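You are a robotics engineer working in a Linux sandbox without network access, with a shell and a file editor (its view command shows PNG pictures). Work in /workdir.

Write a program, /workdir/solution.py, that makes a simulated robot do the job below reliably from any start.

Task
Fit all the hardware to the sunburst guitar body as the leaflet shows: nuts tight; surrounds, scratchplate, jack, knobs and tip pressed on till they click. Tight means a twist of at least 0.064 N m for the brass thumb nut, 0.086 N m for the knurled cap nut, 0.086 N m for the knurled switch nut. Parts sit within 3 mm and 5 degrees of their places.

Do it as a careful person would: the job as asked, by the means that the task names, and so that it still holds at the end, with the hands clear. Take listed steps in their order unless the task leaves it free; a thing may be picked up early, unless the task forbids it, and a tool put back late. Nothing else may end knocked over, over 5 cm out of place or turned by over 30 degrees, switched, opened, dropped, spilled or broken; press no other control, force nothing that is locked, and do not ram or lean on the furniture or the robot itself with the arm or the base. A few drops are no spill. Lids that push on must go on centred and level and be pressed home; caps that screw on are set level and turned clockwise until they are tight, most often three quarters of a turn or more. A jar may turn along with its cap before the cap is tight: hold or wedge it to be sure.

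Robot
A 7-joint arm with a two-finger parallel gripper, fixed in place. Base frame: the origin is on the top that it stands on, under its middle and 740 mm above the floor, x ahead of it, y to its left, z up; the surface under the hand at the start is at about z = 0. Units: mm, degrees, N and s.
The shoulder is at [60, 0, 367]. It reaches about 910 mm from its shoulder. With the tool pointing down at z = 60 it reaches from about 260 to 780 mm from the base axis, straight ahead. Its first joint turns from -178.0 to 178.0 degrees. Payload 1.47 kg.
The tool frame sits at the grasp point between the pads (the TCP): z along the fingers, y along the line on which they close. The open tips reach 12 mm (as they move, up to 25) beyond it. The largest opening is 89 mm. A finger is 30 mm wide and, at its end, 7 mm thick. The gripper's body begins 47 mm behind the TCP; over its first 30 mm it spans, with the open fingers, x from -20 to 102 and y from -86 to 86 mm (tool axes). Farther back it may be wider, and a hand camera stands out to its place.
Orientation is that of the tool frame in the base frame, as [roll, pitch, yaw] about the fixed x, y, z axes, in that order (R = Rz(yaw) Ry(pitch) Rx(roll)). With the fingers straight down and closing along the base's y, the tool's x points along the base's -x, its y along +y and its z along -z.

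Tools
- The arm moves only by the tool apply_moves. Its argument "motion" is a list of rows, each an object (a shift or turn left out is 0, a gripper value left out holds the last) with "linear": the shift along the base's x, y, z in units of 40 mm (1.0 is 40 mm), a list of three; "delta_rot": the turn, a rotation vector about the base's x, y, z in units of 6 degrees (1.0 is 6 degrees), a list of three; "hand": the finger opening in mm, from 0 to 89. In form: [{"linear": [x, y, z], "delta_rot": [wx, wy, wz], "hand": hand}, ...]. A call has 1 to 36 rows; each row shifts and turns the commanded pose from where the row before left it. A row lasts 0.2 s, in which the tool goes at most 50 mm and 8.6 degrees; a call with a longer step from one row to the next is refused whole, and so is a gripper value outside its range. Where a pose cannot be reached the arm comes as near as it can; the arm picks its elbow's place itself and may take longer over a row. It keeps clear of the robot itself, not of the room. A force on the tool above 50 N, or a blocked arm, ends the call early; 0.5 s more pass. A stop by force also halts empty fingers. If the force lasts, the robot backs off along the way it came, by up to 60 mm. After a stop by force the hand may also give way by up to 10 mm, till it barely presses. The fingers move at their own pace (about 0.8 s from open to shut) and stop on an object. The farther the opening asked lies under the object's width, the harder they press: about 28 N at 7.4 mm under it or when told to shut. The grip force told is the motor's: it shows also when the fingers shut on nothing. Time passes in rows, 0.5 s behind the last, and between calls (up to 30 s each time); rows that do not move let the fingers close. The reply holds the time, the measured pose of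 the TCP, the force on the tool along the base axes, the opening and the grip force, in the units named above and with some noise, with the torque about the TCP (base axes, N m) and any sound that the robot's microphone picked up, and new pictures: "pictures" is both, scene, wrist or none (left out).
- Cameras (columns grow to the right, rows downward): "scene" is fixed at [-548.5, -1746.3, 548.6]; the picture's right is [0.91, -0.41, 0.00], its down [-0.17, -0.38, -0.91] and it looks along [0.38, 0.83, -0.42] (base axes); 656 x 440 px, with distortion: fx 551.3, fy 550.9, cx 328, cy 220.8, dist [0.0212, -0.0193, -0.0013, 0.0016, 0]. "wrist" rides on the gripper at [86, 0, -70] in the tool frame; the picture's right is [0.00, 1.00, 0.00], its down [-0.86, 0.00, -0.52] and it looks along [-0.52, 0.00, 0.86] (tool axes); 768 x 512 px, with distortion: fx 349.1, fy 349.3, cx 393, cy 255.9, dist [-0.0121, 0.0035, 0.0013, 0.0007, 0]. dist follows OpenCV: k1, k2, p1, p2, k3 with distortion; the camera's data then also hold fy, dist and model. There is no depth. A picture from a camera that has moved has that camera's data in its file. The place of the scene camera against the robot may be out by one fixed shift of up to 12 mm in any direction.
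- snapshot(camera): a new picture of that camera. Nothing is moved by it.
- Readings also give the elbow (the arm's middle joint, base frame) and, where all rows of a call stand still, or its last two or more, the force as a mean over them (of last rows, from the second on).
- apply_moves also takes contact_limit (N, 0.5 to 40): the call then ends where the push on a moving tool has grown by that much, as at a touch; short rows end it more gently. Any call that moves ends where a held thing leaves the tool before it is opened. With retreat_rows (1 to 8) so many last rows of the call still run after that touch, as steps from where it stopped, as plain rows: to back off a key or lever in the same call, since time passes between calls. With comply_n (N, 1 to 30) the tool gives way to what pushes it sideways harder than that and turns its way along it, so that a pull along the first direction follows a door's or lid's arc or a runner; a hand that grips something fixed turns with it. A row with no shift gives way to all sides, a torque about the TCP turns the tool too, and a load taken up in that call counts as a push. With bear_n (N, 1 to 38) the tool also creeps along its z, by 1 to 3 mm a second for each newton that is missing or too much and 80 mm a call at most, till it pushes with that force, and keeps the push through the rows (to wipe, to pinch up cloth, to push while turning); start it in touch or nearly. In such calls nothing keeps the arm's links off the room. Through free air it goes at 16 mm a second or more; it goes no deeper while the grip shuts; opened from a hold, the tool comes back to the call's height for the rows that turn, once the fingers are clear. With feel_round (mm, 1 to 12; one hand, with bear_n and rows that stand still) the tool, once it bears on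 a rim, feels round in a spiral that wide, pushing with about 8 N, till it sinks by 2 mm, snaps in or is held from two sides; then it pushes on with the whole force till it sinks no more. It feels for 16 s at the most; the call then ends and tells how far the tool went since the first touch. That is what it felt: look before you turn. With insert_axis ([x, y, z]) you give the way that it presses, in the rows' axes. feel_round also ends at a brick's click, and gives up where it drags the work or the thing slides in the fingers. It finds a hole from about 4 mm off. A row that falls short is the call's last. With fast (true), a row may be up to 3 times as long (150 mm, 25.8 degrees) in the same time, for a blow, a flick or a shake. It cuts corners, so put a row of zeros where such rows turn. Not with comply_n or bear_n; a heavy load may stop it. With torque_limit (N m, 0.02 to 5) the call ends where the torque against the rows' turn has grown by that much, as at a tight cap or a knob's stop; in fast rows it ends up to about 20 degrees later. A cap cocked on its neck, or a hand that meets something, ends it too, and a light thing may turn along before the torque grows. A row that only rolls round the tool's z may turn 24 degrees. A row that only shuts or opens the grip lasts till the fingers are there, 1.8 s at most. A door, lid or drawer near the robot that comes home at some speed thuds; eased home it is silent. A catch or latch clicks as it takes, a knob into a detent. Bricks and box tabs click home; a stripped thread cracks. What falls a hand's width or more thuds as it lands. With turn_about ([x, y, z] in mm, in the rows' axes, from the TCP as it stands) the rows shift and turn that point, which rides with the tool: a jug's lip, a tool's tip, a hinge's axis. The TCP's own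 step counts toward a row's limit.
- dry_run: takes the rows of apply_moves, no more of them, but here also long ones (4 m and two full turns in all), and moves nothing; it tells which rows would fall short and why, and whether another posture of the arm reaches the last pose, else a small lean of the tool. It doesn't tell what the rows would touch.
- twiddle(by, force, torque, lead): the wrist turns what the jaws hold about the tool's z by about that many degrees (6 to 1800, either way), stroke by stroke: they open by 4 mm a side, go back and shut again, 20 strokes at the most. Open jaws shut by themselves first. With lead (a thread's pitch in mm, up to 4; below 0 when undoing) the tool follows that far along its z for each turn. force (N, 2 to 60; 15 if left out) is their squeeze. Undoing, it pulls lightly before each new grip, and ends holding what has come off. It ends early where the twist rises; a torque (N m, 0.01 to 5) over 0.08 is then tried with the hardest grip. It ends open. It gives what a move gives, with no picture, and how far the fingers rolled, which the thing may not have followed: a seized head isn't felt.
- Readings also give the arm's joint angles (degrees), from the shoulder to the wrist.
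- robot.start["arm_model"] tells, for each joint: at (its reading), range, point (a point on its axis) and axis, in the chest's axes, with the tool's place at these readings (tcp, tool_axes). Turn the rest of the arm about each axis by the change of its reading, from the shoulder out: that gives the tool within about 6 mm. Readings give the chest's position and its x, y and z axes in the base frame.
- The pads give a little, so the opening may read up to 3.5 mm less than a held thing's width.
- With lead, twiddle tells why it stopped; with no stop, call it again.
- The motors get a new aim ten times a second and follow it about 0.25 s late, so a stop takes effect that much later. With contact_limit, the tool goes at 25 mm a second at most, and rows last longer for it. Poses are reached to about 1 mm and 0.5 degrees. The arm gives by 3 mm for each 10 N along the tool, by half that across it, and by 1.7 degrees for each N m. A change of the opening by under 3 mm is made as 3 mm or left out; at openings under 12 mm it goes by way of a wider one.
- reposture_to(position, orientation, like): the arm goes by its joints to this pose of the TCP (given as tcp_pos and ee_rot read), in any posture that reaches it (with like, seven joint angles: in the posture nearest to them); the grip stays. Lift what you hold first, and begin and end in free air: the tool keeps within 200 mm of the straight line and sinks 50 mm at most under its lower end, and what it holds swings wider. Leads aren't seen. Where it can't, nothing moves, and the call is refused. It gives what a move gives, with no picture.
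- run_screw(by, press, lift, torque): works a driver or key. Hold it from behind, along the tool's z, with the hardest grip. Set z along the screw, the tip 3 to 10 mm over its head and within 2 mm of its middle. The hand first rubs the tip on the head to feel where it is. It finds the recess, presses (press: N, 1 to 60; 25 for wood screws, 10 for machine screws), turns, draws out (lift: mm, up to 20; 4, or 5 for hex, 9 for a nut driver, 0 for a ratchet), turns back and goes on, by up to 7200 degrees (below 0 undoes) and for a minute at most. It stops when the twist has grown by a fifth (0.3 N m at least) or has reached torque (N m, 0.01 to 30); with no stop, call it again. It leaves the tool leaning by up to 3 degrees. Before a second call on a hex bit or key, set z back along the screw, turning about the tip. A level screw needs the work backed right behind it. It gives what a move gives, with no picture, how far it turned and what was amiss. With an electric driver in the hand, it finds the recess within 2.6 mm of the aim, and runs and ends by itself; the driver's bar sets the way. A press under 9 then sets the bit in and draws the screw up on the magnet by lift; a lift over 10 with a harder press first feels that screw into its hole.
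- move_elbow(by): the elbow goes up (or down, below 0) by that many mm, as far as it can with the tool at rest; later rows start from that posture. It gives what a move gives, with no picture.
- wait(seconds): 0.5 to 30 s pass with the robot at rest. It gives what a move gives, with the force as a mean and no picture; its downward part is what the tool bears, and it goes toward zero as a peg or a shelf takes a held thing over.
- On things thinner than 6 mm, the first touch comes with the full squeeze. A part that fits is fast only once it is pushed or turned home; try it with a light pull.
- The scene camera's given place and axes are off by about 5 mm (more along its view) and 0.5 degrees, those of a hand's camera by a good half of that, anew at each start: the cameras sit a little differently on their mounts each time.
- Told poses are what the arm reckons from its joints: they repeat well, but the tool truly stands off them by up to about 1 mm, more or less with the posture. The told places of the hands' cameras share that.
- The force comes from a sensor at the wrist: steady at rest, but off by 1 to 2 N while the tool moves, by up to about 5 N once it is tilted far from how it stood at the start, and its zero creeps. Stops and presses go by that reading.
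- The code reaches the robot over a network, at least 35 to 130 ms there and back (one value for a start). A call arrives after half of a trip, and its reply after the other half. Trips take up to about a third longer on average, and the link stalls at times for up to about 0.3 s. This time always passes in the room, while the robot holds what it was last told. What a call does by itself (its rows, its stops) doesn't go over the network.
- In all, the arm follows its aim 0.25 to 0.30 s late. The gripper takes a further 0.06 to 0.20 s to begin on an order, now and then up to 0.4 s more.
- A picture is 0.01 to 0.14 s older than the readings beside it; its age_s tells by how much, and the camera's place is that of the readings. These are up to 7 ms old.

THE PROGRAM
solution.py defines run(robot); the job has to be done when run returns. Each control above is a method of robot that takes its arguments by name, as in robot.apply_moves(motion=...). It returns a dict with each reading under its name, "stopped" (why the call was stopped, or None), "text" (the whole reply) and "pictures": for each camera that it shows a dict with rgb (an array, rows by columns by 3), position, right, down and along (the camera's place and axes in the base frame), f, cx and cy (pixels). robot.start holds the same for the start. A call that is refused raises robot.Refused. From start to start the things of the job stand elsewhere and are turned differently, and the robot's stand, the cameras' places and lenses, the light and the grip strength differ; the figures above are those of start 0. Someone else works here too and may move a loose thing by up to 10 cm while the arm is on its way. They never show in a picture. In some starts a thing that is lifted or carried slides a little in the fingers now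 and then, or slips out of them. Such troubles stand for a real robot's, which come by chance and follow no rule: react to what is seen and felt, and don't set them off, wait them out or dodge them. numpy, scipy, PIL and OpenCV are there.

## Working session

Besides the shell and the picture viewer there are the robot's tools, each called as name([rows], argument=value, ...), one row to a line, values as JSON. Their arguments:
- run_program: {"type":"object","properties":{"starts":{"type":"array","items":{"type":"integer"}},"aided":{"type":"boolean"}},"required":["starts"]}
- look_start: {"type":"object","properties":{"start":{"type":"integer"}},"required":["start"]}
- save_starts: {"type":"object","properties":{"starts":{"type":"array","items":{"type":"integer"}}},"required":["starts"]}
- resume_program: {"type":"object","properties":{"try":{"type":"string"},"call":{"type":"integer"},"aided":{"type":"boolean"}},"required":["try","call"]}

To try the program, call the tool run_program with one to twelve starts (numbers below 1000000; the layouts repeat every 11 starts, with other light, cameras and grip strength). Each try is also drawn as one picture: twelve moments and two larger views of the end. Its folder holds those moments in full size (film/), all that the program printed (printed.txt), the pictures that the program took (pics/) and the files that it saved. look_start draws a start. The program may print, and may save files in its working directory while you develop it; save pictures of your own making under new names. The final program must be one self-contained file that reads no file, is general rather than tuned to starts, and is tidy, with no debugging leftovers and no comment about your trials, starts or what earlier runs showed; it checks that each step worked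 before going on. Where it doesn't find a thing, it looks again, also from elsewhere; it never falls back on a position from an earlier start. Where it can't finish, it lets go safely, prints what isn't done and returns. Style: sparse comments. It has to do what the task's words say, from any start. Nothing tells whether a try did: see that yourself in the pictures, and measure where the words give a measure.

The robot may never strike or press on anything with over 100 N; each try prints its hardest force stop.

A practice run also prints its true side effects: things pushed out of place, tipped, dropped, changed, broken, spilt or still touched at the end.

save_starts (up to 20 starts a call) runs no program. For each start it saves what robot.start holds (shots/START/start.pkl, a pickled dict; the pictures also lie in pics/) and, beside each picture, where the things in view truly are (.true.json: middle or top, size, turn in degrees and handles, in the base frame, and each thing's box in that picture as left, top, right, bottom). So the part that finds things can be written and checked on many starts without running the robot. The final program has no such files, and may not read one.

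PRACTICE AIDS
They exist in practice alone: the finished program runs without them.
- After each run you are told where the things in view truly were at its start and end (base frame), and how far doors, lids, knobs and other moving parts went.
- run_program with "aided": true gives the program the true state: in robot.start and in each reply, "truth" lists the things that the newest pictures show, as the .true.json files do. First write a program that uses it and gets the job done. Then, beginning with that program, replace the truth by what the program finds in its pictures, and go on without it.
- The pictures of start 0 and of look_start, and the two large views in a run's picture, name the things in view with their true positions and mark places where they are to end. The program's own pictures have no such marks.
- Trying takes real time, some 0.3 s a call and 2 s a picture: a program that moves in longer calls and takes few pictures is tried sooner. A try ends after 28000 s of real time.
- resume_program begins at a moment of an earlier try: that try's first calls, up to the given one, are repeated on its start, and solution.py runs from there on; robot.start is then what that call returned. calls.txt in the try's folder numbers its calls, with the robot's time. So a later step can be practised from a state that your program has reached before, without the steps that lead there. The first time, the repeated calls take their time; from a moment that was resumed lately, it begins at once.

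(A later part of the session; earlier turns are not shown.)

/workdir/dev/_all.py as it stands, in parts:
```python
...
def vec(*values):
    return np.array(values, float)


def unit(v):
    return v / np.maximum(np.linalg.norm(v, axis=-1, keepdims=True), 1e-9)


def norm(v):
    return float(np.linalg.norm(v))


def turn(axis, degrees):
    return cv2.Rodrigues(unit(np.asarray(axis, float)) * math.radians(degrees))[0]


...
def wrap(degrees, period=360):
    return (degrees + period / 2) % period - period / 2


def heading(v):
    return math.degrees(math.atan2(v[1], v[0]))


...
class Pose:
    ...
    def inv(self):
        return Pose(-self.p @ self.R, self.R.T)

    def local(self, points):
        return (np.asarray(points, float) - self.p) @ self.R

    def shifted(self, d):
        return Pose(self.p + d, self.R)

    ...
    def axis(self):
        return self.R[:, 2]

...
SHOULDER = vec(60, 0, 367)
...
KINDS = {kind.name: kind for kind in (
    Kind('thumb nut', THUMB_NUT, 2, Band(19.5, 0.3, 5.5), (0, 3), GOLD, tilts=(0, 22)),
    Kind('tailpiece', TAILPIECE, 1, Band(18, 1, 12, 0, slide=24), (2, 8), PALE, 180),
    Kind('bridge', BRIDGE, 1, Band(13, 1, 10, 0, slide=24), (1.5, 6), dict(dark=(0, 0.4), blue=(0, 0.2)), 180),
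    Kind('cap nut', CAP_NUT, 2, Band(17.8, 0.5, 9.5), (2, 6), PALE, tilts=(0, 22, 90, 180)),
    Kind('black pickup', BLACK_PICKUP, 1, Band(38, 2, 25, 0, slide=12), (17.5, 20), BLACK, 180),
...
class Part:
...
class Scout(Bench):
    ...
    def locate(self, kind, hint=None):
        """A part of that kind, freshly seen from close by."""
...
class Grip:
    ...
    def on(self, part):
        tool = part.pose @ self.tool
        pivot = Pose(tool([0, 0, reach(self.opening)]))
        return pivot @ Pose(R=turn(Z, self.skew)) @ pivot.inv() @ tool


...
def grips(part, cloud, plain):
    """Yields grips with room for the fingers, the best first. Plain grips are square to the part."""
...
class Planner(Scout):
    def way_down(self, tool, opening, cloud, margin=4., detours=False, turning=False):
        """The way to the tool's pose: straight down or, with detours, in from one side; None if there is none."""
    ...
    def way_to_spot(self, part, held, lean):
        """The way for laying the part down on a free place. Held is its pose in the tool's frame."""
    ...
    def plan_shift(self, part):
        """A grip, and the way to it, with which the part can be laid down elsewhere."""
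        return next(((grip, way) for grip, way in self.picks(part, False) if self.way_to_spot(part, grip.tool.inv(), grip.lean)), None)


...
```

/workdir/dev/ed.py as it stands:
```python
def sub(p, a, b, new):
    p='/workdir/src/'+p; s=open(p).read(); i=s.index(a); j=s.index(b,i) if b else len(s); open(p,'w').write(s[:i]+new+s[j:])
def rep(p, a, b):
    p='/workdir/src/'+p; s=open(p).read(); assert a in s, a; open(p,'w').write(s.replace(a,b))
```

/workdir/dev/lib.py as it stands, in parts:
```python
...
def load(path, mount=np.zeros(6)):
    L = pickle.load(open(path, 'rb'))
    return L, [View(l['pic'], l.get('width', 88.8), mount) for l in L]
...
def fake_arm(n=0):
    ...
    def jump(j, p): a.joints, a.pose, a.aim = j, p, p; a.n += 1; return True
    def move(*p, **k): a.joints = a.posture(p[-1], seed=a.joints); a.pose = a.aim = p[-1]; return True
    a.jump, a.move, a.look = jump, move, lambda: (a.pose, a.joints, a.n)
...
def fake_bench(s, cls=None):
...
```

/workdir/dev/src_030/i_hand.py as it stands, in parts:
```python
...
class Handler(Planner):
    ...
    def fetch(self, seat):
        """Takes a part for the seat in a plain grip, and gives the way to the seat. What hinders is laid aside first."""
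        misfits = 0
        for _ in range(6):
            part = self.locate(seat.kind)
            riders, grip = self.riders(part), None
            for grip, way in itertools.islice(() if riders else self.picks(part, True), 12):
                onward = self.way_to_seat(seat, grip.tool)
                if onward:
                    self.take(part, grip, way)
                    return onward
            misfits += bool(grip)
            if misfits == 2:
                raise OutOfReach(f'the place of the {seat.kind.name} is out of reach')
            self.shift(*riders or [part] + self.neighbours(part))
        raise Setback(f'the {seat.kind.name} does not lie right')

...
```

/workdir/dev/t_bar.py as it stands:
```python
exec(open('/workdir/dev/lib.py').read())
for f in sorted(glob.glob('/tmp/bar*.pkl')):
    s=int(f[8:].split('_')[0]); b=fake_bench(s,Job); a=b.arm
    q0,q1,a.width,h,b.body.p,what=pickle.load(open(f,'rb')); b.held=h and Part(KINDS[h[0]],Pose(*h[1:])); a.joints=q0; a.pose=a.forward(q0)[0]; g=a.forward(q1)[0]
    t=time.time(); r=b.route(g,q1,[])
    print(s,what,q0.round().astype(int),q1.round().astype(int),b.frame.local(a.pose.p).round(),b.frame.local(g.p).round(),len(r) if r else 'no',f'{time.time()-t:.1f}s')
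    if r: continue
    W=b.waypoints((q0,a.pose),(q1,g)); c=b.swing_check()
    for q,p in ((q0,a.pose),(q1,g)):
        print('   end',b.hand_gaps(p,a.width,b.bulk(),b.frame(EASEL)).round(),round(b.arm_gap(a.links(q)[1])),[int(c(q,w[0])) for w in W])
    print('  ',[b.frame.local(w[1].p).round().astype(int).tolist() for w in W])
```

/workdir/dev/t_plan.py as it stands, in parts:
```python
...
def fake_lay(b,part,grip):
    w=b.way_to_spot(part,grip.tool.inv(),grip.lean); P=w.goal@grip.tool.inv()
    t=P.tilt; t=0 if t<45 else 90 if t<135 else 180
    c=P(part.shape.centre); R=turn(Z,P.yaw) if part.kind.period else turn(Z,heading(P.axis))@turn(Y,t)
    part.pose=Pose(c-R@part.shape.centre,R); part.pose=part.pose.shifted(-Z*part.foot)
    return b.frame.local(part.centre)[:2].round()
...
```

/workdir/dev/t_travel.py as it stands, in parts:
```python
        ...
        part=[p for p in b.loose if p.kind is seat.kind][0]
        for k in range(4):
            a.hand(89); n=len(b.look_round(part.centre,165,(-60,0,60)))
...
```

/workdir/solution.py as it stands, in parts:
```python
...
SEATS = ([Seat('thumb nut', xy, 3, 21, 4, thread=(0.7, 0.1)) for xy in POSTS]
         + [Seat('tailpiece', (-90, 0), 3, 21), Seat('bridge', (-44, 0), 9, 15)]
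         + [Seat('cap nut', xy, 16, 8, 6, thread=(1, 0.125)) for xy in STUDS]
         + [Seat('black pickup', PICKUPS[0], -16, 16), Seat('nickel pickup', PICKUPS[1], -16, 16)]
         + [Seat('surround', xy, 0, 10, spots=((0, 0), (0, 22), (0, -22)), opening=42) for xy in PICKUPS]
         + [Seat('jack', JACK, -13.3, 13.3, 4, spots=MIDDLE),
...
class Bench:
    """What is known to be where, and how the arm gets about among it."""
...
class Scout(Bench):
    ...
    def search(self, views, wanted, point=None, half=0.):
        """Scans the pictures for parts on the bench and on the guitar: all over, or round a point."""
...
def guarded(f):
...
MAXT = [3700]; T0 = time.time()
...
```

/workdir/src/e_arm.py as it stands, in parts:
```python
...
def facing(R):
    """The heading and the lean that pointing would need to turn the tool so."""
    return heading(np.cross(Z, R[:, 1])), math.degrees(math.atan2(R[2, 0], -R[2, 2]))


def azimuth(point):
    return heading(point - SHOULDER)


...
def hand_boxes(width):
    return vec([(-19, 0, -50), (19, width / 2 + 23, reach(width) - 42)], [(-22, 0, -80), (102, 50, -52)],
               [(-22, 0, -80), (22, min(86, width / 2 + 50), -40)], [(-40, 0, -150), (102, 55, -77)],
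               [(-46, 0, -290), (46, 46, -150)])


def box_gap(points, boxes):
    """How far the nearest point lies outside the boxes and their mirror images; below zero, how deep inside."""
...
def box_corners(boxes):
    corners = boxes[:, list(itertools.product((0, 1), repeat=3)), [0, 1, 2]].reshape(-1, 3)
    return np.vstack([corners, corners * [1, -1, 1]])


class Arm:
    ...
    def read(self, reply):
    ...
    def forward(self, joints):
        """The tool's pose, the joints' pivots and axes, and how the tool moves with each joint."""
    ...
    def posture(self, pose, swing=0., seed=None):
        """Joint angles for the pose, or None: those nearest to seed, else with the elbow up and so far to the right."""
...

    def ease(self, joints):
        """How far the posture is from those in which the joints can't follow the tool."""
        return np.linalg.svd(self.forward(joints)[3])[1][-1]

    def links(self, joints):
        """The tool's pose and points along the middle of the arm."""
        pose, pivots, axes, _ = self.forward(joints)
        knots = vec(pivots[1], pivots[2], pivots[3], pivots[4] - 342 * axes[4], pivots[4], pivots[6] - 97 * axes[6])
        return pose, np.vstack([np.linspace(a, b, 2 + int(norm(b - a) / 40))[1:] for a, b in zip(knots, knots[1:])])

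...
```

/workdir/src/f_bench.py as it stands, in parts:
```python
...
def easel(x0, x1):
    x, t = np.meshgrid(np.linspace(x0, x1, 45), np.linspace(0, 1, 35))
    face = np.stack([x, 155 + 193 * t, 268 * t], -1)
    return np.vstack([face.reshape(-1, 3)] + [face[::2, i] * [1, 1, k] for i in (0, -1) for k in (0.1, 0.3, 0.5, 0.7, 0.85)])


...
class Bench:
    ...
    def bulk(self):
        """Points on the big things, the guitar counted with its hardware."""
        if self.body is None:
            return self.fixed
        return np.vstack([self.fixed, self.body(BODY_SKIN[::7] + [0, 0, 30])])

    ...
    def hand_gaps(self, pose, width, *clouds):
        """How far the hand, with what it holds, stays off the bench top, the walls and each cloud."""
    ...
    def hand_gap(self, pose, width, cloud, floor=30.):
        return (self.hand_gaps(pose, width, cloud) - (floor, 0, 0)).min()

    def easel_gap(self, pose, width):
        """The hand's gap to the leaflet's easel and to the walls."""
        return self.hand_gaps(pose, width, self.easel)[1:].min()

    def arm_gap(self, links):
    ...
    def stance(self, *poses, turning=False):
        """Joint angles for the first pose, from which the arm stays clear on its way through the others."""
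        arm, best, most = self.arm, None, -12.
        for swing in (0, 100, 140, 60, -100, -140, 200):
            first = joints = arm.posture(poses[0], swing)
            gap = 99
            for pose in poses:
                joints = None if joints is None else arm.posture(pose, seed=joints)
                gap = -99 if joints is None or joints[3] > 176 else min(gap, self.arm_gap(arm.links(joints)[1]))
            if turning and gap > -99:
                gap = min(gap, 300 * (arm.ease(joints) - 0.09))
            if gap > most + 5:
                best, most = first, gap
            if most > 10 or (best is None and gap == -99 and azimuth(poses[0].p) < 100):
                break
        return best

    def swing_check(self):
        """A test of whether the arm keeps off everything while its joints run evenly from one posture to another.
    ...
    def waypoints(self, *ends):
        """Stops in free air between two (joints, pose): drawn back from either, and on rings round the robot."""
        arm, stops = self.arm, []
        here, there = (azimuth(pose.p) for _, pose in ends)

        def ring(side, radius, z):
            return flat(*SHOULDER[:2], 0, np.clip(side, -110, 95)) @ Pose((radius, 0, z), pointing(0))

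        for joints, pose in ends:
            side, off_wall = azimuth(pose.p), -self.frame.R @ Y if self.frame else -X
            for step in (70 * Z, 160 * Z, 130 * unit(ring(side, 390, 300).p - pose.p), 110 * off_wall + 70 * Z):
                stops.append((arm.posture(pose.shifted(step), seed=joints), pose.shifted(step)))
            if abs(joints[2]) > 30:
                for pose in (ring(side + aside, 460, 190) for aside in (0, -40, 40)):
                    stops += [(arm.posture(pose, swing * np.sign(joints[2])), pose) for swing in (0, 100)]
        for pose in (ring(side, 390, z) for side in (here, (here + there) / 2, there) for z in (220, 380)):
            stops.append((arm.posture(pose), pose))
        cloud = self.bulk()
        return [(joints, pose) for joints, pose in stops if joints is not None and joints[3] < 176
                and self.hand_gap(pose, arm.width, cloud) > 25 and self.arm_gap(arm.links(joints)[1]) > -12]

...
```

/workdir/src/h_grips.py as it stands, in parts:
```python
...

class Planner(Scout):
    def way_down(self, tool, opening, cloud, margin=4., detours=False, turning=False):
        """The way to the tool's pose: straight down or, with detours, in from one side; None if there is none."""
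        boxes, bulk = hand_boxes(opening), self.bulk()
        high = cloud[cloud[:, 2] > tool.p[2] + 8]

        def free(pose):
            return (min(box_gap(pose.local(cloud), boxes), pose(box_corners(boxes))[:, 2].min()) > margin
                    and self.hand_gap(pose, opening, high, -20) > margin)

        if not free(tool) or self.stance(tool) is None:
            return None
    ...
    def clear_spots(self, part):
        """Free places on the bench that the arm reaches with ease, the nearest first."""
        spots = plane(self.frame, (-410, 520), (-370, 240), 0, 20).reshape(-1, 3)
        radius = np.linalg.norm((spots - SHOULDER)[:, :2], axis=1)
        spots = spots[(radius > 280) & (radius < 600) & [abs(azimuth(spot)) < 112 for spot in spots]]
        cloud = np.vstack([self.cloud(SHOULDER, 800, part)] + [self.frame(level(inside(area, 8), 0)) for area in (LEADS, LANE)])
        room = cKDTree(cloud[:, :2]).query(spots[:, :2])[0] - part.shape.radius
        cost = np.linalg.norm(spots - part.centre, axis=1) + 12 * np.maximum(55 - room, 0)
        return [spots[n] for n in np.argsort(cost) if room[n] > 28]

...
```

```bash
cd /workdir; export OMP_NUM_THREADS=1; cat > /tmp/t1.py <<'EOF'
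exec(open('/workdir/dev/t_plan.py').read().split('for s in map')[0])
def why(b,T,op,cloud):
    a=b.arm; boxes=hand_boxes(op); high=cloud[cloud[:,2]>T.p[2]+8]
    o=[f'box {box_gap(T.local(cloud),boxes):.0f} low {T(box_corners(boxes))[:,2].min():.0f} high {b.hand_gap(T,op,high,-20):.0f} eas {b.easel_gap(T.shifted(Z*70),op):.0f}']
    for sw in (0,100):
        q=a.posture(T,sw); o.append('noIK' if q is None else f'{q.round().astype(int).tolist()} g{b.arm_gap(a.links(q)[1]):.0f}')
        if q is not None:
            q=a.posture(T.shifted(Z*70),sw); o.append('top noIK' if q is None else f'top {q.round().astype(int).tolist()} g{b.arm_gap(a.links(q)[1]):.0f}')
    return ' '.join(o)
for s in (2,1,5):
    b=fake_bench(s,Job); a=b.arm; p=[p for p in b.loose if p.kind.name=='tip'][0]; b.loose=[p]
    for it in range(2):
        print(s,b.frame.local(p.centre).round(),'r',round(norm((p.centre-SHOULDER)[:2])),'t',round(p.pose.tilt),'head',round(heading(p.pose.axis)-azimuth(p.centre)))
        cloud=b.cloud(p.centre,330,p)
        for g in itertools.islice(grips(p,cloud,False),6):
            w=b.way_down(g.on(p),g.opening,cloud,detours=True); T=g.on(p)
            print('   ',f'c{g.cost:.1f} lean {facing(T.R)[1]:.0f}>{g.lean:.0f} roll {wrap(facing(T.R)[0]-azimuth(T.p)):.0f}', bool(w), bool(b.way_to_spot(p,g.tool.inv(),g.lean)), why(b,T,g.opening,cloud))
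        r=b.plan_shift(p)
        if not r: break
        fake_lay(b,p,r[0])
EOF
python3 /tmp/t1.py; diff <(sed -n '/def posture/,/def links/p' dev/src_030/e_arm.py) /dev/null | cut -c3-; sed -n '/def arm_gap/,/def clear_swing/p' dev/src_030/f_bench.py
```

```text
2 [ 392. -192.    6.] r 152 t 88 head 73
    c-0.5 lean 68>-10 roll -112 False True box 0 low 14 high 22 eas 99 [6, 47, -14, 140, -17, 59, 171] g18 top noIK noIK
    c0.4 lean 63>-25 roll -114 False True box 3 low 16 high 21 eas 99 [6, 43, -15, 143, -18, 55, 171] g37 top noIK noIK
    c0.5 lean 58>-20 roll -113 False True box 9 low 20 high 17 eas 99 [5, 39, -16, 148, -20, 49, 171] g57 top noIK noIK
    c0.6 lean -3>70 roll 71 False True box -18 low 43 high -18 eas 99 noIK [-98, 21, 23, 167, -123, 13, 30] g65 top noIK
    c1.7 lean 53>-25 roll -112 False True box 11 low 23 high 11 eas 99 noIK noIK
    c16.6 lean 2>2 roll 74 False True box -17 low 43 high -17 eas 99 noIK [-104, 23, 20, 165, -138, 9, 36] g57 top noIK
1 [234. 123.   6.] r 368 t 87 head 132
    c3.4 lean 67>-10 roll -49 False True box -20 low 14 high -20 eas 53 noIK noIK
    c17.1 lean 2>2 roll -47 True True box 15 low 43 high 15 eas 53 [-18, 27, -2, 147, -8, 5, 54] g125 top [-18, 12, -1, 150, -4, 17, 51] g145 [-55, 32, 27, 141, -64, 17, 97] g125 top [-78, 22, 53, 147, -48, 26, 83] g150
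    c17.5 lean 12>12 roll -47 True True box 18 low 41 high 18 eas 55 [-9, 28, -15, 143, -74, 1, 118] g138 top [-7, 11, -13, 153, -39, 10, 84] g144 [-52, 31, 27, 142, -91, 20, 125] g138 top [-78, 21, 55, 149, -71, 26, 107] g149
    c17.6 lean -8>-8 roll -48 True True box 14 low 42 high 14 eas 52 [-22, 27, 3, 142, 16, 16, 32] g113 top [-22, 13, 2, 145, 11, 28, 36] g146 [-59, 33, 31, 141, -36, 20, 70] g113 top [-78, 24, 53, 144, -28, 31, 64] g151
    c17.7 lean 17>17 roll -48 True True box 15 low 40 high 15 eas 55 [-7, 28, -15, 141, -96, 5, 142] g142 top [-2, 11, -19, 152, -60, 10, 105] g144 [-50, 30, 27, 143, -100, 24, 136] g142 top [-77, 20, 56, 150, -81, 28, 118] g149
    c17.8 lean 7>7 roll -47 True True box 16 low 43 high 16 eas 54 [-13, 27, -10, 147, -38, 1, 83] g132 top [-13, 11, -6, 152, -19, 13, 65] g144 [-54, 31, 26, 142, -78, 18, 112] g132 top [-78, 21, 54, 148, -60, 25, 95] g150
1 [290. 130.   6.] r 396 t 90 head 90
    c-0.7 lean 70>-10 roll -92 False True box -27 low 13 high -27 eas -19 [1, 56, 4, 108, -59, 81, 168] g-64 top [1, 44, 5, 115, -57, 84, 164] g-24 noIK
    c1.1 lean 65>-15 roll -92 False True box -27 low 16 high -27 eas -9 [0, 52, 3, 112, -58, 75, 167] g-48 top [0, 40, 4, 118, -56, 78, 162] g-8 noIK
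    c1.5 lean 55>-25 roll -92 False True box -22 low 22 high -22 eas 8 [-1, 45, 1, 119, -57, 64, 164] g-19 top [-2, 33, 2, 124, -54, 68, 158] g22 noIK
    c1.6 lean 60>-30 roll -93 False True box -27 low 19 high -27 eas 0 [0, 49, 2, 115, -57, 70, 165] g-35 top [0, 37, 3, 121, -55, 73, 160] g5 noIK
    c1.9 lean -5>70 roll 89 False True box -7 low 43 high -7 eas 25 [-21, 29, -4, 141, -17, 11, -71] g108 top [-21, 15, -3, 144, -12, 22, -77] g147 [-58, 34, 28, 136, -61, 24, -40] g108 top [-76, 24, 49, 141, -48, 32, -51] g149
    c16.6 lean 0>0 roll 90 False True box -1 low 43 high -1 eas 35 [-26, 29, 0, 142, 0, 9, -90] g119 top [-26, 15, 0, 144, 0, 21, -90] g147 [-61, 35, 28, 137, -54, 19, -50] g119 top [-79, 25, 48, 142, -42, 28, -60] g151
5 [325. 155.   6.] r 477 t 94 head 83
    c0.4 lean 69>-25 roll -99 False True box -27 low 12 high -27 eas -23 [46, 67, 6, 84, -57, 89, 157] g-87 top [46, 56, 6, 91, -56, 92, 155] g-46 [21, 78, 43, 82, -86, 114, 164] g-87 top [20, 67, 43, 89, -80, 114, 162] g-46
    c0.6 lean 64>-20 roll -99 False True box -27 low 15 high -27 eas -23 [46, 62, 5, 89, -55, 83, 157] g-70 top [45, 52, 5, 95, -54, 86, 154] g-30 [20, 72, 40, 87, -81, 106, 164] g-70 top [18, 62, 41, 93, -76, 107, 162] g-30
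    c1.7 lean 59>-25 roll -99 False True box -27 low 19 high -27 eas -13 [45, 58, 3, 94, -53, 77, 156] g-54 top [45, 48, 4, 99, -52, 80, 152] g-13 [19, 67, 38, 92, -78, 98, 164] g-54 top [17, 57, 40, 97, -73, 100, 161] g-13
    c16.3 lean 1>1 roll 84 True True box 15 low 43 high 15 eas 36 [24, 36, 0, 125, 2, 19, -86] g101 top [24, 25, 0, 127, 2, 28, -86] g142 [-7, 42, 28, 122, -43, 26, -54] g101 top [-16, 33, 39, 125, -36, 34, -59] g142
    c16.5 lean -1>-1 roll -96 True True box 62 low 43 high 21 eas 93 [24, 36, 0, 125, 2, 19, 94] g101 top [24, 25, 0, 127, 2, 28, 94] g142 [-7, 42, 28, 122, -43, 26, 126] g101 top [-16, 33, 39, 125, -36, 34, 121] g142
    c16.8 lean 6>6 roll 84 True True box 24 low 42 high 21 eas 46 [21, 36, 2, 125, 14, 19, -99] g109 top [21, 25, 2, 127, 11, 28, -95] g145 [-10, 42, 29, 123, -35, 23, -63] g109 top [-19, 33, 40, 126, -29, 31, -67] g150
5 [330. 150.   6.] r 475 t 90 head 90
    c-0.7 lean 70>-10 roll -92 False True box -26 low 13 high -26 eas -19 [46, 63, 5, 92, -62, 86, 159] g-64 top [46, 52, 6, 99, -61, 88, 156] g-24 [21, 73, 38, 91, -87, 108, 165] g-64 top [19, 62, 40, 97, -82, 109, 162] g-24
    c1.1 lean 65>-15 roll -92 False True box -26 low 16 high -26 eas -10 [46, 59, 4, 96, -60, 79, 158] g-49 top [45, 48, 5, 102, -59, 82, 155] g-8 [20, 68, 37, 95, -83, 101, 164] g-49 top [18, 58, 39, 101, -79, 103, 161] g-8
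    c1.5 lean 55>-25 roll -92 False True box -26 low 22 high -26 eas 3 [44, 52, 2, 103, -57, 68, 156] g-21 top [44, 42, 3, 108, -55, 71, 151] g20 [18, 60, 34, 101, -78, 88, 163] g-21 top [14, 50, 39, 106, -74, 91, 159] g20
    c1.6 lean 60>-30 roll -92 False True box -26 low 19 high -26 eas -5 [46, 56, 3, 99, -58, 74, 157] g-36 top [45, 45, 4, 105, -57, 77, 153] g4 [19, 64, 35, 98, -80, 95, 164] g-36 top [17, 54, 39, 103, -76, 97, 160] g4
    c1.9 lean -5>70 roll 89 False True box 2 low 43 high 2 eas 21 [28, 36, -2, 125, -12, 20, -77] g94 top [28, 25, -1, 127, -9, 29, -79] g135 [-5, 42, 29, 121, -52, 31, -50] g94 top [-14, 33, 40, 124, -44, 38, -56] g135
    c16.6 lean 0>0 roll 90 True True box 18 low 43 high 18 eas 36 [24, 36, 0, 125, 0, 19, -90] g103 top [24, 25, 0, 127, 0, 28, -90] g143 [-8, 42, 28, 122, -45, 27, -58] g103 top [-17, 33, 39, 125, -38, 34, -64] g143
17d0
    def posture(self, pose, swivel=0., seed=None):
        """Joint angles for the pose with the elbow up and the third joint near swivel, or None."""
        side = azimuth(pose.p - 200 * pose.axis)
        roll = wrap(side - facing(pose.R)[0])
        joints = vec(side - swivel / 2, 15, swivel, 120, 0, 55, np.clip(roll, -170, 170)) if seed is None else seed
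        for count in range(40):
            at, pivots, axes = self.forward(joints)
            error = np.r_[(pose.p - at.p) / 200, cv2.Rodrigues(pose.R @ at.R.T)[0].ravel()]
            if np.abs(error).max() < 2e-3 and (count > 5 or seed is not None):
                return joints
            slope = np.vstack([np.cross(axes, at.p - pivots).T / 200, axes.T])
            pull = np.radians(vec(0, 0, swivel - joints[2], 0, -0.2 * joints[4], 0, 0)) * (count < 6 and seed is None)
            step = pull + slope.T @ np.linalg.solve(slope @ slope.T + 1e-3 * np.eye(6), error - slope @ pull)
            joints = np.clip(joints + np.degrees(step) / max(1, np.abs(step).max() / 0.4), *(self.limits + [4, -4]).T)
        return None

    def links(self, joints):
    def arm_gap(self, links):
        gap = np.linalg.norm(links[:, :2] - MAST, axis=1).min() - 95
        gap = min(gap, np.linalg.norm(links[-4:] - SHOULDER, axis=1).min() - 120, links[4:, 2].min() - 100)
        if self.frame is not None:
            u, v, z = self.frame.local(links).T
            gap = min(gap, WALL - 60 - v.max(), np.maximum(z - 268, 0.58 * z - 0.81 * (v - 161)).min() - 60)
        return gap

    def stance(self, *poses):
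        """Joint angles for the first pose, from which the arm stays clear on its way through the others."""
        best, most = None, -12.
        for swivel in (0, 20, -20, 40, -40, 60, -60, 80):
            first = joints = self.arm.posture(poses[0], swivel)
            gap = 99
            for pose in poses:
                joints = None if joints is None else self.arm.posture(pose, seed=joints)
                gap = -99 if joints is None or joints[3] > 176 else min(gap, self.arm_gap(self.arm.links(joints)[1]))
            if gap > most + 5:
                best, most = first, gap
            if most > 10 or (best is None and swivel == -20 and gap == -99 and azimuth(poses[0].p) < 100):
                break
        return best

    def clear_swing(self, start, end, cloud):
```

```bash
cd /workdir; export OMP_NUM_THREADS=1; cat > /tmp/e1.py <<'EOF'
exec(open('/workdir/dev/ed.py').read())
sub('e_arm.py','    def posture(self','    def ease(self','''    def solve(self, pose, joints, elbow=None):
        """Joint angles near these for the pose, or None. Elbow is a direction, and how far along it the elbow should lie."""
        for count in range(0 if elbow else 8, 36):
            at, pivots, axes, slope = self.forward(joints)
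            error = np.r_[(pose.p - at.p) / 200, cv2.Rodrigues(pose.R @ at.R.T)[0].ravel()]
            if count < 8:
                error = np.r_[error, (elbow[1] - (pivots[3] - SHOULDER) @ elbow[0]) / 200]
                slope = np.vstack([slope, np.cross(axes, pivots[3] - pivots) @ elbow[0] / 200 * (np.arange(7) < 3)])
            elif np.abs(error).max() < 2e-3:
                return joints
            step = slope.T @ np.linalg.solve(slope @ slope.T + 1e-3 * np.eye(len(error)), error)
            joints = np.clip(joints + np.degrees(step) / max(1, np.abs(step).max() / 0.4), *(self.limits + [4, -4]).T)
        return None

    def posture(self, pose, swing=0.):
        """Joint angles for the pose with the elbow up and so far to the right, and the forearm little twisted; or None."""
        side, bend = azimuth(pose.p - 200 * pose.axis), np.clip(swing / 2, -60, 60)
        roll, found = np.clip(wrap(side - facing(pose.R)[0] + bend / 2), -170, 170), []
        for wrist in (55, -30):
            joints = self.solve(pose, vec(side - bend, 15 + abs(swing) / 10, bend, 120, -bend, wrist, roll), (turn(Z, side - 90) @ X, swing))
            found += [joints] * (joints is not None)
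            if found and abs(joints[4]) < 80 or pose.axis[2] < -0.999 and not found:
                break
        return min(found, key=lambda joints: abs(joints[4]), default=None)

''')
rep('e_arm.py',"if found and abs(joints[4]) < 80 or pose.axis[2] < -0.999 and not found:","if found and abs(found[-1][4]) < 80:")
rep('f_bench.py',"arm.posture(pose.shifted(step), seed=joints)","arm.solve(pose.shifted(step), joints)")
rep('f_bench.py',"""            side, off_wall = azimuth(pose.p), -self.frame.R @ Y if self.frame else -X
            for step in (70 * Z, 160 * Z, 130 * unit(ring(side, 390, 300).p - pose.p), 110 * off_wall + 70 * Z):
""","""            side, frame = azimuth(pose.p), self.frame or Pose()
            aside = frame.R @ (np.sign(frame.local(pose.p)[0]) * 60, -30, 40)
            for step in (70 * Z, 160 * Z, 130 * unit(ring(side, 390, 300).p - pose.p), frame.R @ (0, -110, 70), aside):
""")
rep('f_bench.py',"for pose in (ring(side + aside, 460, 190) for aside in (0, -40, 40)):","for pose in (ring(near, 460, 190) for near in min(side, 95) + vec(0, -40, 40)):")
sub('f_bench.py','        for swing in (0, 100','        return best','''        for swing in (0, 40, -40, 100, 140, -100, -140, 200):
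            first = joints = arm.posture(poses[0], swing)
            gap = -99 if first is None else 99
            for pose in poses if gap > 0 else ():
                before, joints = joints, arm.solve(pose, joints)
                if joints is None or joints[3] > 176:
                    gap = -99
                    break
                gap = min(gap, self.arm_gap(arm.links(joints)[1]), 70 - np.abs(joints - before).max())
            if turning and gap > -99:
                gap = min(gap, 300 * (arm.ease(joints) - 0.09))
            if gap > most + 5:
                best, most = first, gap
            if most > 10 or (best is None and swing == -40 and gap == -99 and azimuth(poses[0].p) < 100):
                break
''')
rep('h_grips.py',"""        cost = np.linalg.norm(spots - part.centre, axis=1) + 12 * np.maximum(55 - room, 0)
""","""        cost = (np.abs(np.linalg.norm(spots - part.centre, axis=1) - 100 * max(self.shifts - 1, 0)) + 12 * np.maximum(55 - room, 0)
                + 3 * np.maximum(220 - cKDTree(self.easel[:, :2]).query(spots[:, :2])[0], 0))
""")
rep('h_grips.py',"class Planner(Scout):\n","class Planner(Scout):\n    shifts = 0\n\n")
rep('h_grips.py','''"""Free places on the bench that the arm reaches with ease, the nearest first."""''','''"""Free places on the bench that the arm reaches with ease: near ones first, unless shifting hasn't helped so far."""''')
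rep('i_hand.py',"        for _ in range(6):\n            part = self.locate(seat.kind)","        for self.shifts in range(6):\n            part = self.locate(seat.kind)")
EOF
python3 /tmp/e1.py; grep -n "seed=" src/*.py dev/lib.py dev/t_*.py; sed -i 's/a.posture(p\[-1\], seed=a.joints)/a.solve(p[-1], a.joints)/' dev/lib.py; sed -i 's/        for k in range(4):/        for b.shifts in range(5):/' dev/t_travel.py; sed -i 's/SHOULDER, 800, part)/SHOULDER, 800, part)/' src/h_grips.py
cat > /tmp/t2.py <<'EOF'
exec(open('/workdir/dev/lib.py').read())
f=sorted(glob.glob('/tmp/bar10*.pkl'))[0]
s=10; b=fake_bench(s,Job); a=b.arm
q0,q1,a.width,h,b.body.p,what=pickle.load(open(f,'rb')); b.held=h and Part(KINDS[h[0]],Pose(*h[1:])); a.joints=q0; a.pose=a.forward(q0)[0]; g=a.forward(q1)[0]
print(q0,a.pose.p,facing(a.pose.R),a.width)
for d in (Z*0,Z*30,Z*70,Z*160,vec(0,60,0),vec(0,60,40),vec(40,60,40),vec(-30,30,40)):
    P=a.pose.shifted(d); q=a.solve(P,q0)
    print(d,q.round(),b.hand_gaps(P,a.width,b.bulk(),b.easel).round(),round(b.arm_gap(a.links(q)[1])),b.swing_check()(q0,q))
EOF
python3 /tmp/t2.py; grep -n "MAST\|STAND_BLOCKS" src/*.py | head
```

```text
dev/lib.py:71:    def move(*p, **k): a.joints = a.posture(p[-1], seed=a.joints); a.pose = a.aim = p[-1]; return True
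[ 62.26  44.65  72.26 140.85 -60.51  55.23  28.54] [-195.79  233.89   96.14] (153.743108544797, -9.999990795081361) 47.0
[0. 0. 0.] [ 62.  45.  72. 141. -61.  55.  29.] [ 55. 247.  22.  99.] 0 True
[ 0.  0. 30.] [ 57.  42.  79. 141. -55.  58.  26.] [ 85. 247.  20.  99.] -7 True
[ 0.  0. 70.] [ 50.  39.  89. 141. -48.  62.  22.] [125. 247.  31.  99.] -17 True
[  0.   0. 160.] [ 37.  38. 109. 137. -37.  73.  16.] [215. 247.  37.  99.] -33 True
[ 0. 60.  0.] [ 64.  47.  68. 132. -60.  58.  21.] [ 55. 205.  54.  99.] 42 True
[ 0. 60. 40.] [ 58.  44.  76. 133. -54.  62.  18.] [ 95. 205.  53.  99.] 34 True
[40. 60. 40.] [ 49.  42.  79. 138. -55.  60.  15.] [ 95. 233.  27.  99.] 31 True
[-30.  30.  40.] [ 64.  44.  76. 133. -54.  62.  24.] [ 95. 205.  60.  99.] 17 True
src/b_vision.py:6:MAST = vec(-102, 168)
src/b_vision.py:7:STAND_BLOCKS = [prism(70, 102, box(275, 345, 2.5, 42.5), 5), prism(0, 70, circle(120), 8),
src/b_vision.py:8:                prism(102, 460, circle(72, 60, 0), 15), prism(102, 600, circle(32, *MAST), 15)]
src/b_vision.py:47:            for block in [self.tool(block) for block in finger_blocks(self.width)] + STAND_BLOCKS:
src/f_bench.py:18:STAND = np.vstack(STAND_BLOCKS)
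src/f_bench.py:29:    return np.linalg.norm(links[:, :2] - MAST, axis=1).min() - 95
src/f_bench.py:99:        if np.unwrap(np.arctan2(*(links[:, :2] - MAST).T[::-1])).min() < math.radians(-160):
```

```bash
cd /workdir; export OMP_NUM_THREADS=1; cat > /tmp/e1.py <<'EOF'
exec(open('/workdir/dev/ed.py').read())
rep('f_bench.py',"""            aside = frame.R @ (np.sign(frame.local(pose.p)[0]) * 60, -30, 40)
""","""            aside = frame.R @ (np.sign(frame.local(pose.p)[0]) * 60, -30, 40) if side < 100 else turn(Z, side - 50) @ (100, 0, 40)
""")
EOF
python3 /tmp/e1.py; rm /tmp/bar*; (SV=1 timeout 560 python3 dev/t_travel.py 0 2 4 6 8 10 > /tmp/ta.txt 2>&1 &  SV=1 timeout 560 python3 dev/t_travel.py 1 3 5 7 9 > /tmp/tb.txt 2>&1; wait); cat /tmp/ta.txt /tmp/tb.txt; python3 dev/t_bar.py
```

```text
0 28s DRAG battery -70 | press~152 | press~102 | gold knob t0 0>0 | NOPRESS scratchplate | press~91 | switch nut t23 -23>0 | DRAG black knob -0 | black knob t0 -10>-10 | tip t88 -8>70
2 27s thumb nut~-37 | Sthumb nut~-20 | thumb nut t0 0>0 | cap nut~-121 | cap nut t0 0>0 | surround t0 20>20 | BARRED seat jack | black knob t11 1>-10 | Stip~-63 | tip t88 58>-20
4 40s surround t0 0>0 | DRAG nickel pickup -100 | surround~35 | DRAG jack 0 | DRAG battery -160 | battery t0 sk12 40>40 | black knob t0 0>0 | tip t85 60>-25 | washer t17 -17>0 | DRAG gold knob -40 | gold knob t0 0>0 | black knob~112 | seat black knob~77 | press~93 | seat black knob~106 | press~109
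6 28s thumb nut t23 -23>0 | bridge~30 | Scap nut~-35 | cap nut t27 17>-10 | surround~39 | surround~35 | DRAG battery -110 | DRAG gold knob 0 | Sblack knob~129 | black knob t75 25>-34 | tip t93 -8>70
8 45s thumb nut t21 -21>0 | tailpiece t0 0>0 | Scap nut~-31 | cap nut t28 18>-10 | surround~35 | DRAG battery -110 | battery t0 sk24 50>50 | DRAG gold knob 0 | gold knob t0 0>0 | black knob views 1 | black knob t0 60>60 | tip t88 -13>-13 | spot~54 | tip t90 -5>70
10 33s Sthumb nut~107 | thumb nut t0 0>0 | Sthumb nut~26 | thumb nut t23 23>0 | cap nut~126 | Sblack pickup~72 | spot~-42 | black pickup t0 -10>-10 | DRAG nickel pickup -40 | DRAG jack -0 | seat jack~37 | press~34 | DRAG battery -110 | DRAG gold knob 0 | Sgold knob~84 | gold knob t84 -1>-1 | gold knob t90 -20>70 | seat black knob~67 | press~82 | seat black knob~101 | press~108
1 41s seat thumb nut~102 | bridge~-112 | Scap nut~-31 | cap nut t29 19>-10 | seat nickel pickup~154 | DRAG surround -40 | DRAG jack -0 | DRAG battery -50 | seat battery~-74 | press~79 | press~77 | press~-80 | scratchplate t0 10>10 | seat scratchplate~-79 | press~72 | press~-82 | press~-68 | switch nut t20 -20>0 | DRAG black knob -70 | tip t87 2>2 | tip t90 65>-15
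3 31s bridge~78 | cap nut~-122 | nickel pickup t0 0>0 | DRAG nickel pickup -90 | surround~36 | DRAG jack -0 | DRAG battery -160 | DRAG gold knob -30 | Sgold knob~-99 | gold knob t20 -0>-20 | seat black knob~87 | press~92 | seat black knob~108 | press~110 | tip t87 52>-25
5 31s bridge~83 | Scap nut~-35 | cap nut t28 18>-10 | black pickup~37 | surround~41 | DRAG battery -110 | washer t15 5>2 | switch nut t0 0>0 | DRAG gold knob 0 | black knob t89 -24>65 | tip t94 1>1 | tip t90 -5>70
7 25s thumb nut~-122 | Stailpiece~22 | spot~-23 | tailpiece t0 sk24 -10>-10 | bridge~40 | surround t0 0>0 | DRAG battery -20 | seat battery~154 | press~152 | press~102 | NOPRESS scratchplate | press~91 | gold knob t19 9>-10 | Sgold knob~129 | gold knob t88 -13>70 | tip t90 70>-10
9 74s thumb nut t21 -21>0 | cap nut~30 | black pickup~43 | surround t0 0>0 | nickel pickup t0 0>0 | DRAG nickel pickup -90 | DRAG jack 0 | DRAG battery -160 | tip t87 -17>70 | scratchplate t0 sk36 0>0 | DRAG gold knob -30 | spot~59 | gold knob t180 -20>70 | spot~60 | gold knob t90 -20>70 | gold knob t90 50>-34 | black knob views 2 | Sblack knob~55 | black knob t180 60>-30 | black knob t90 -20>70 | seat black knob~86 | press~92 | Sblack knob~-68 | black knob t20 10>-10 | seat black knob~107 | press~110
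2 seat jack [  16   13  -15  150 -169  -18  171] [ 63  19   0 126   0  34   2] [250. -60.  91.] [-158.  -52.  142.] no 0.1s
   end [ 55. 313.  45.  99.] 99 [0, 0, 0, 0, 0, 0, 0, 0, 0, 0, 0]
   end [106. 246.  31.  99.] 126 [1, 1, 1, 1, 1, 1, 1, 1, 1, 1, 1]
   [[-158, -52, 212], [-158, -52, 302], [-102, -82, 255], [-158, -162, 212], [-218, -82, 182], [238, 113, 220], [238, 113, 380], [52, 51, 220], [52, 51, 380], [-79, -94, 220], [-79, -94, 380]]
```

```bash
cd /workdir; export OMP_NUM_THREADS=1; cat > /tmp/e1.py <<'EOF'
exec(open('/workdir/dev/ed.py').read())
rep('e_arm.py',"            found += [joints] * (joints is not None)\n","            if joints is not None and abs(joints[4]) < 125 and abs(joints[2]) < 50 + 0.7 * abs(swing):\n                found.append(joints)\n")
rep('e_arm.py',"if found and abs(found[-1][4]) < 80:","if found and abs(found[-1][4]) < 80:")
rep('f_bench.py',"if joints is None or joints[3] > 176:","if joints is None or joints[3] > (176 if best is not None or not swing else 165):")
EOF
python3 /tmp/e1.py; rm /tmp/bar*; (SV=1 timeout 560 python3 dev/t_travel.py 0 2 4 6 8 10 > /tmp/ta.txt 2>&1 &  SV=1 timeout 560 python3 dev/t_travel.py 1 3 5 7 9 > /tmp/tb.txt 2>&1; wait); cat /tmp/ta.txt /tmp/tb.txt; python3 dev/t_bar.py
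```

```text
0 22s DRAG battery -110 | gold knob t0 0>0 | NOPRESS scratchplate | switch nut t23 -23>0 | DRAG gold knob -0 | black knob t0 -10>-10 | tip t88 -8>70
2 67s spot~-22 | thumb nut t0 -10>-10 | thumb nut t0 -20>-20 | cap nut~-66 | cap nut t0 -10>-10 | surround t0 20>20 | jack t0 -10>-10 | black knob t11 1>-10 | Stip~-63 | tip t88 58>-20
4 42s surround t0 0>0 | DRAG nickel pickup -100 | surround~35 | DRAG jack 0 | DRAG battery -160 | battery t0 sk12 40>40 | black knob t0 0>0 | tip t85 60>-25 | washer t17 -17>0 | DRAG gold knob -40 | gold knob t0 0>0 | black knob t0 -10>-10 | seat black knob~77 | press~88 | seat black knob~106 | press~109
6 26s thumb nut t23 -23>0 | bridge t0 -10>-10 | Scap nut~-35 | cap nut t27 17>-10 | surround~39 | surround~35 | DRAG battery -110 | DRAG gold knob 0 | black knob t75 25>-34 | tip t93 -8>70
8 43s thumb nut t21 -21>0 | tailpiece t0 0>0 | Scap nut~-31 | cap nut t28 18>-10 | surround~35 | DRAG battery -110 | battery t0 sk24 50>50 | DRAG gold knob 0 | gold knob t0 0>0 | black knob views 1 | black knob t0 60>60 | tip t88 -13>-13 | spot~41 | tip t90 -5>70
10 39s thumb nut t0 -10>-10 | Sthumb nut~26 | thumb nut t23 23>0 | Sblack pickup~72 | spot~-42 | black pickup t0 -10>-10 | DRAG nickel pickup -40 | DRAG jack -0 | seat jack~37 | press~34 | DRAG battery -110 | DRAG gold knob 0 | Sgold knob~23 | gold knob t84 4>4 | gold knob t90 -20>70 | seat black knob~67 | press~84 | seat black knob~101 | press~108
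1 47s seat thumb nut~102 | bridge t0 -10>-10 | Scap nut~-31 | cap nut t29 19>-10 | DRAG surround -60 | DRAG jack 0 | DRAG battery -170 | NOPRESS scratchplate | switch nut t20 -20>0 | DRAG gold knob -50 | DRAG black knob -70 | tip t87 2>2 | tip t90 65>-15
3 36s nickel pickup t0 0>0 | DRAG nickel pickup -90 | surround~36 | DRAG jack -0 | DRAG battery -160 | DRAG gold knob -30 | gold knob t20 -11>-30 | seat black knob~85 | press~92 | seat black knob~108 | press~110 | tip t87 52>-25
5 26s Scap nut~-35 | cap nut t28 18>-10 | black pickup~37 | surround~41 | DRAG battery -110 | washer t15 5>2 | switch nut t0 0>0 | DRAG gold knob 0 | black knob t89 -24>65 | tip t94 1>1 | tip t90 -5>70
7 29s Stailpiece~22 | spot~-23 | tailpiece t0 sk24 -10>-10 | bridge t0 -20>-20 | surround t0 0>0 | DRAG battery -60 | NOPRESS scratchplate | gold knob t19 9>-10 | Sgold knob~37 | gold knob t88 48>-28 | tip t90 70>-10
9 74s thumb nut t21 -21>0 | cap nut t0 -10>-10 | black pickup~43 | surround t0 0>0 | nickel pickup t0 0>0 | DRAG nickel pickup -90 | DRAG jack 0 | DRAG battery -160 | tip t87 -17>70 | scratchplate t0 sk36 0>0 | DRAG gold knob -30 | gold knob t180 -20>70 | gold knob t90 50>-34 | gold knob t90 50>-34 | black knob views 2 | Sblack knob~55 | black knob t180 60>-30 | black knob t90 -20>70 | seat black knob~85 | press~92 | Sblack knob~-49 | black knob t20 10>-10 | seat black knob~107 | press~110
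```

```bash
cd /workdir
cat > dev/x12.py <<'EOF'
_s = int(re.search(r'start(\d+)', os.getcwd()).group(1)); _l = _s % 11
SEATS[:] = [SEATS[i] for i in {1: (1, 0), 10: (3, 6, 8), 3: (6, 8)}.get(_l, (6, 7, 8, 9))]
if _l == 10: SEATS[0].place.p[2] = 3; SEATS[0].entry = 21
MAXT[0] = 1000
run = guarded(run)
EOF
cat dev/build.py; python3 dev/build.py dev/x12.py; python3 -c "import ast;ast.parse(open('solution.py').read())"
```

```text
"usage: build.py [exp.py]  -> solution.py = src/* (+ dev hooks + experiment)"
import glob, sys
s = ''.join(open(f).read() for f in sorted(glob.glob('/workdir/src/*.py')))
if len(sys.argv) > 1:
    s += open('/workdir/dev/hooks.py').read()
    for f in sys.argv[1:]:
        if f != '-': s += '\n' + open(f).read()
open('/workdir/solution.py', 'w').write(s); compile(s, 's', 'exec')
```

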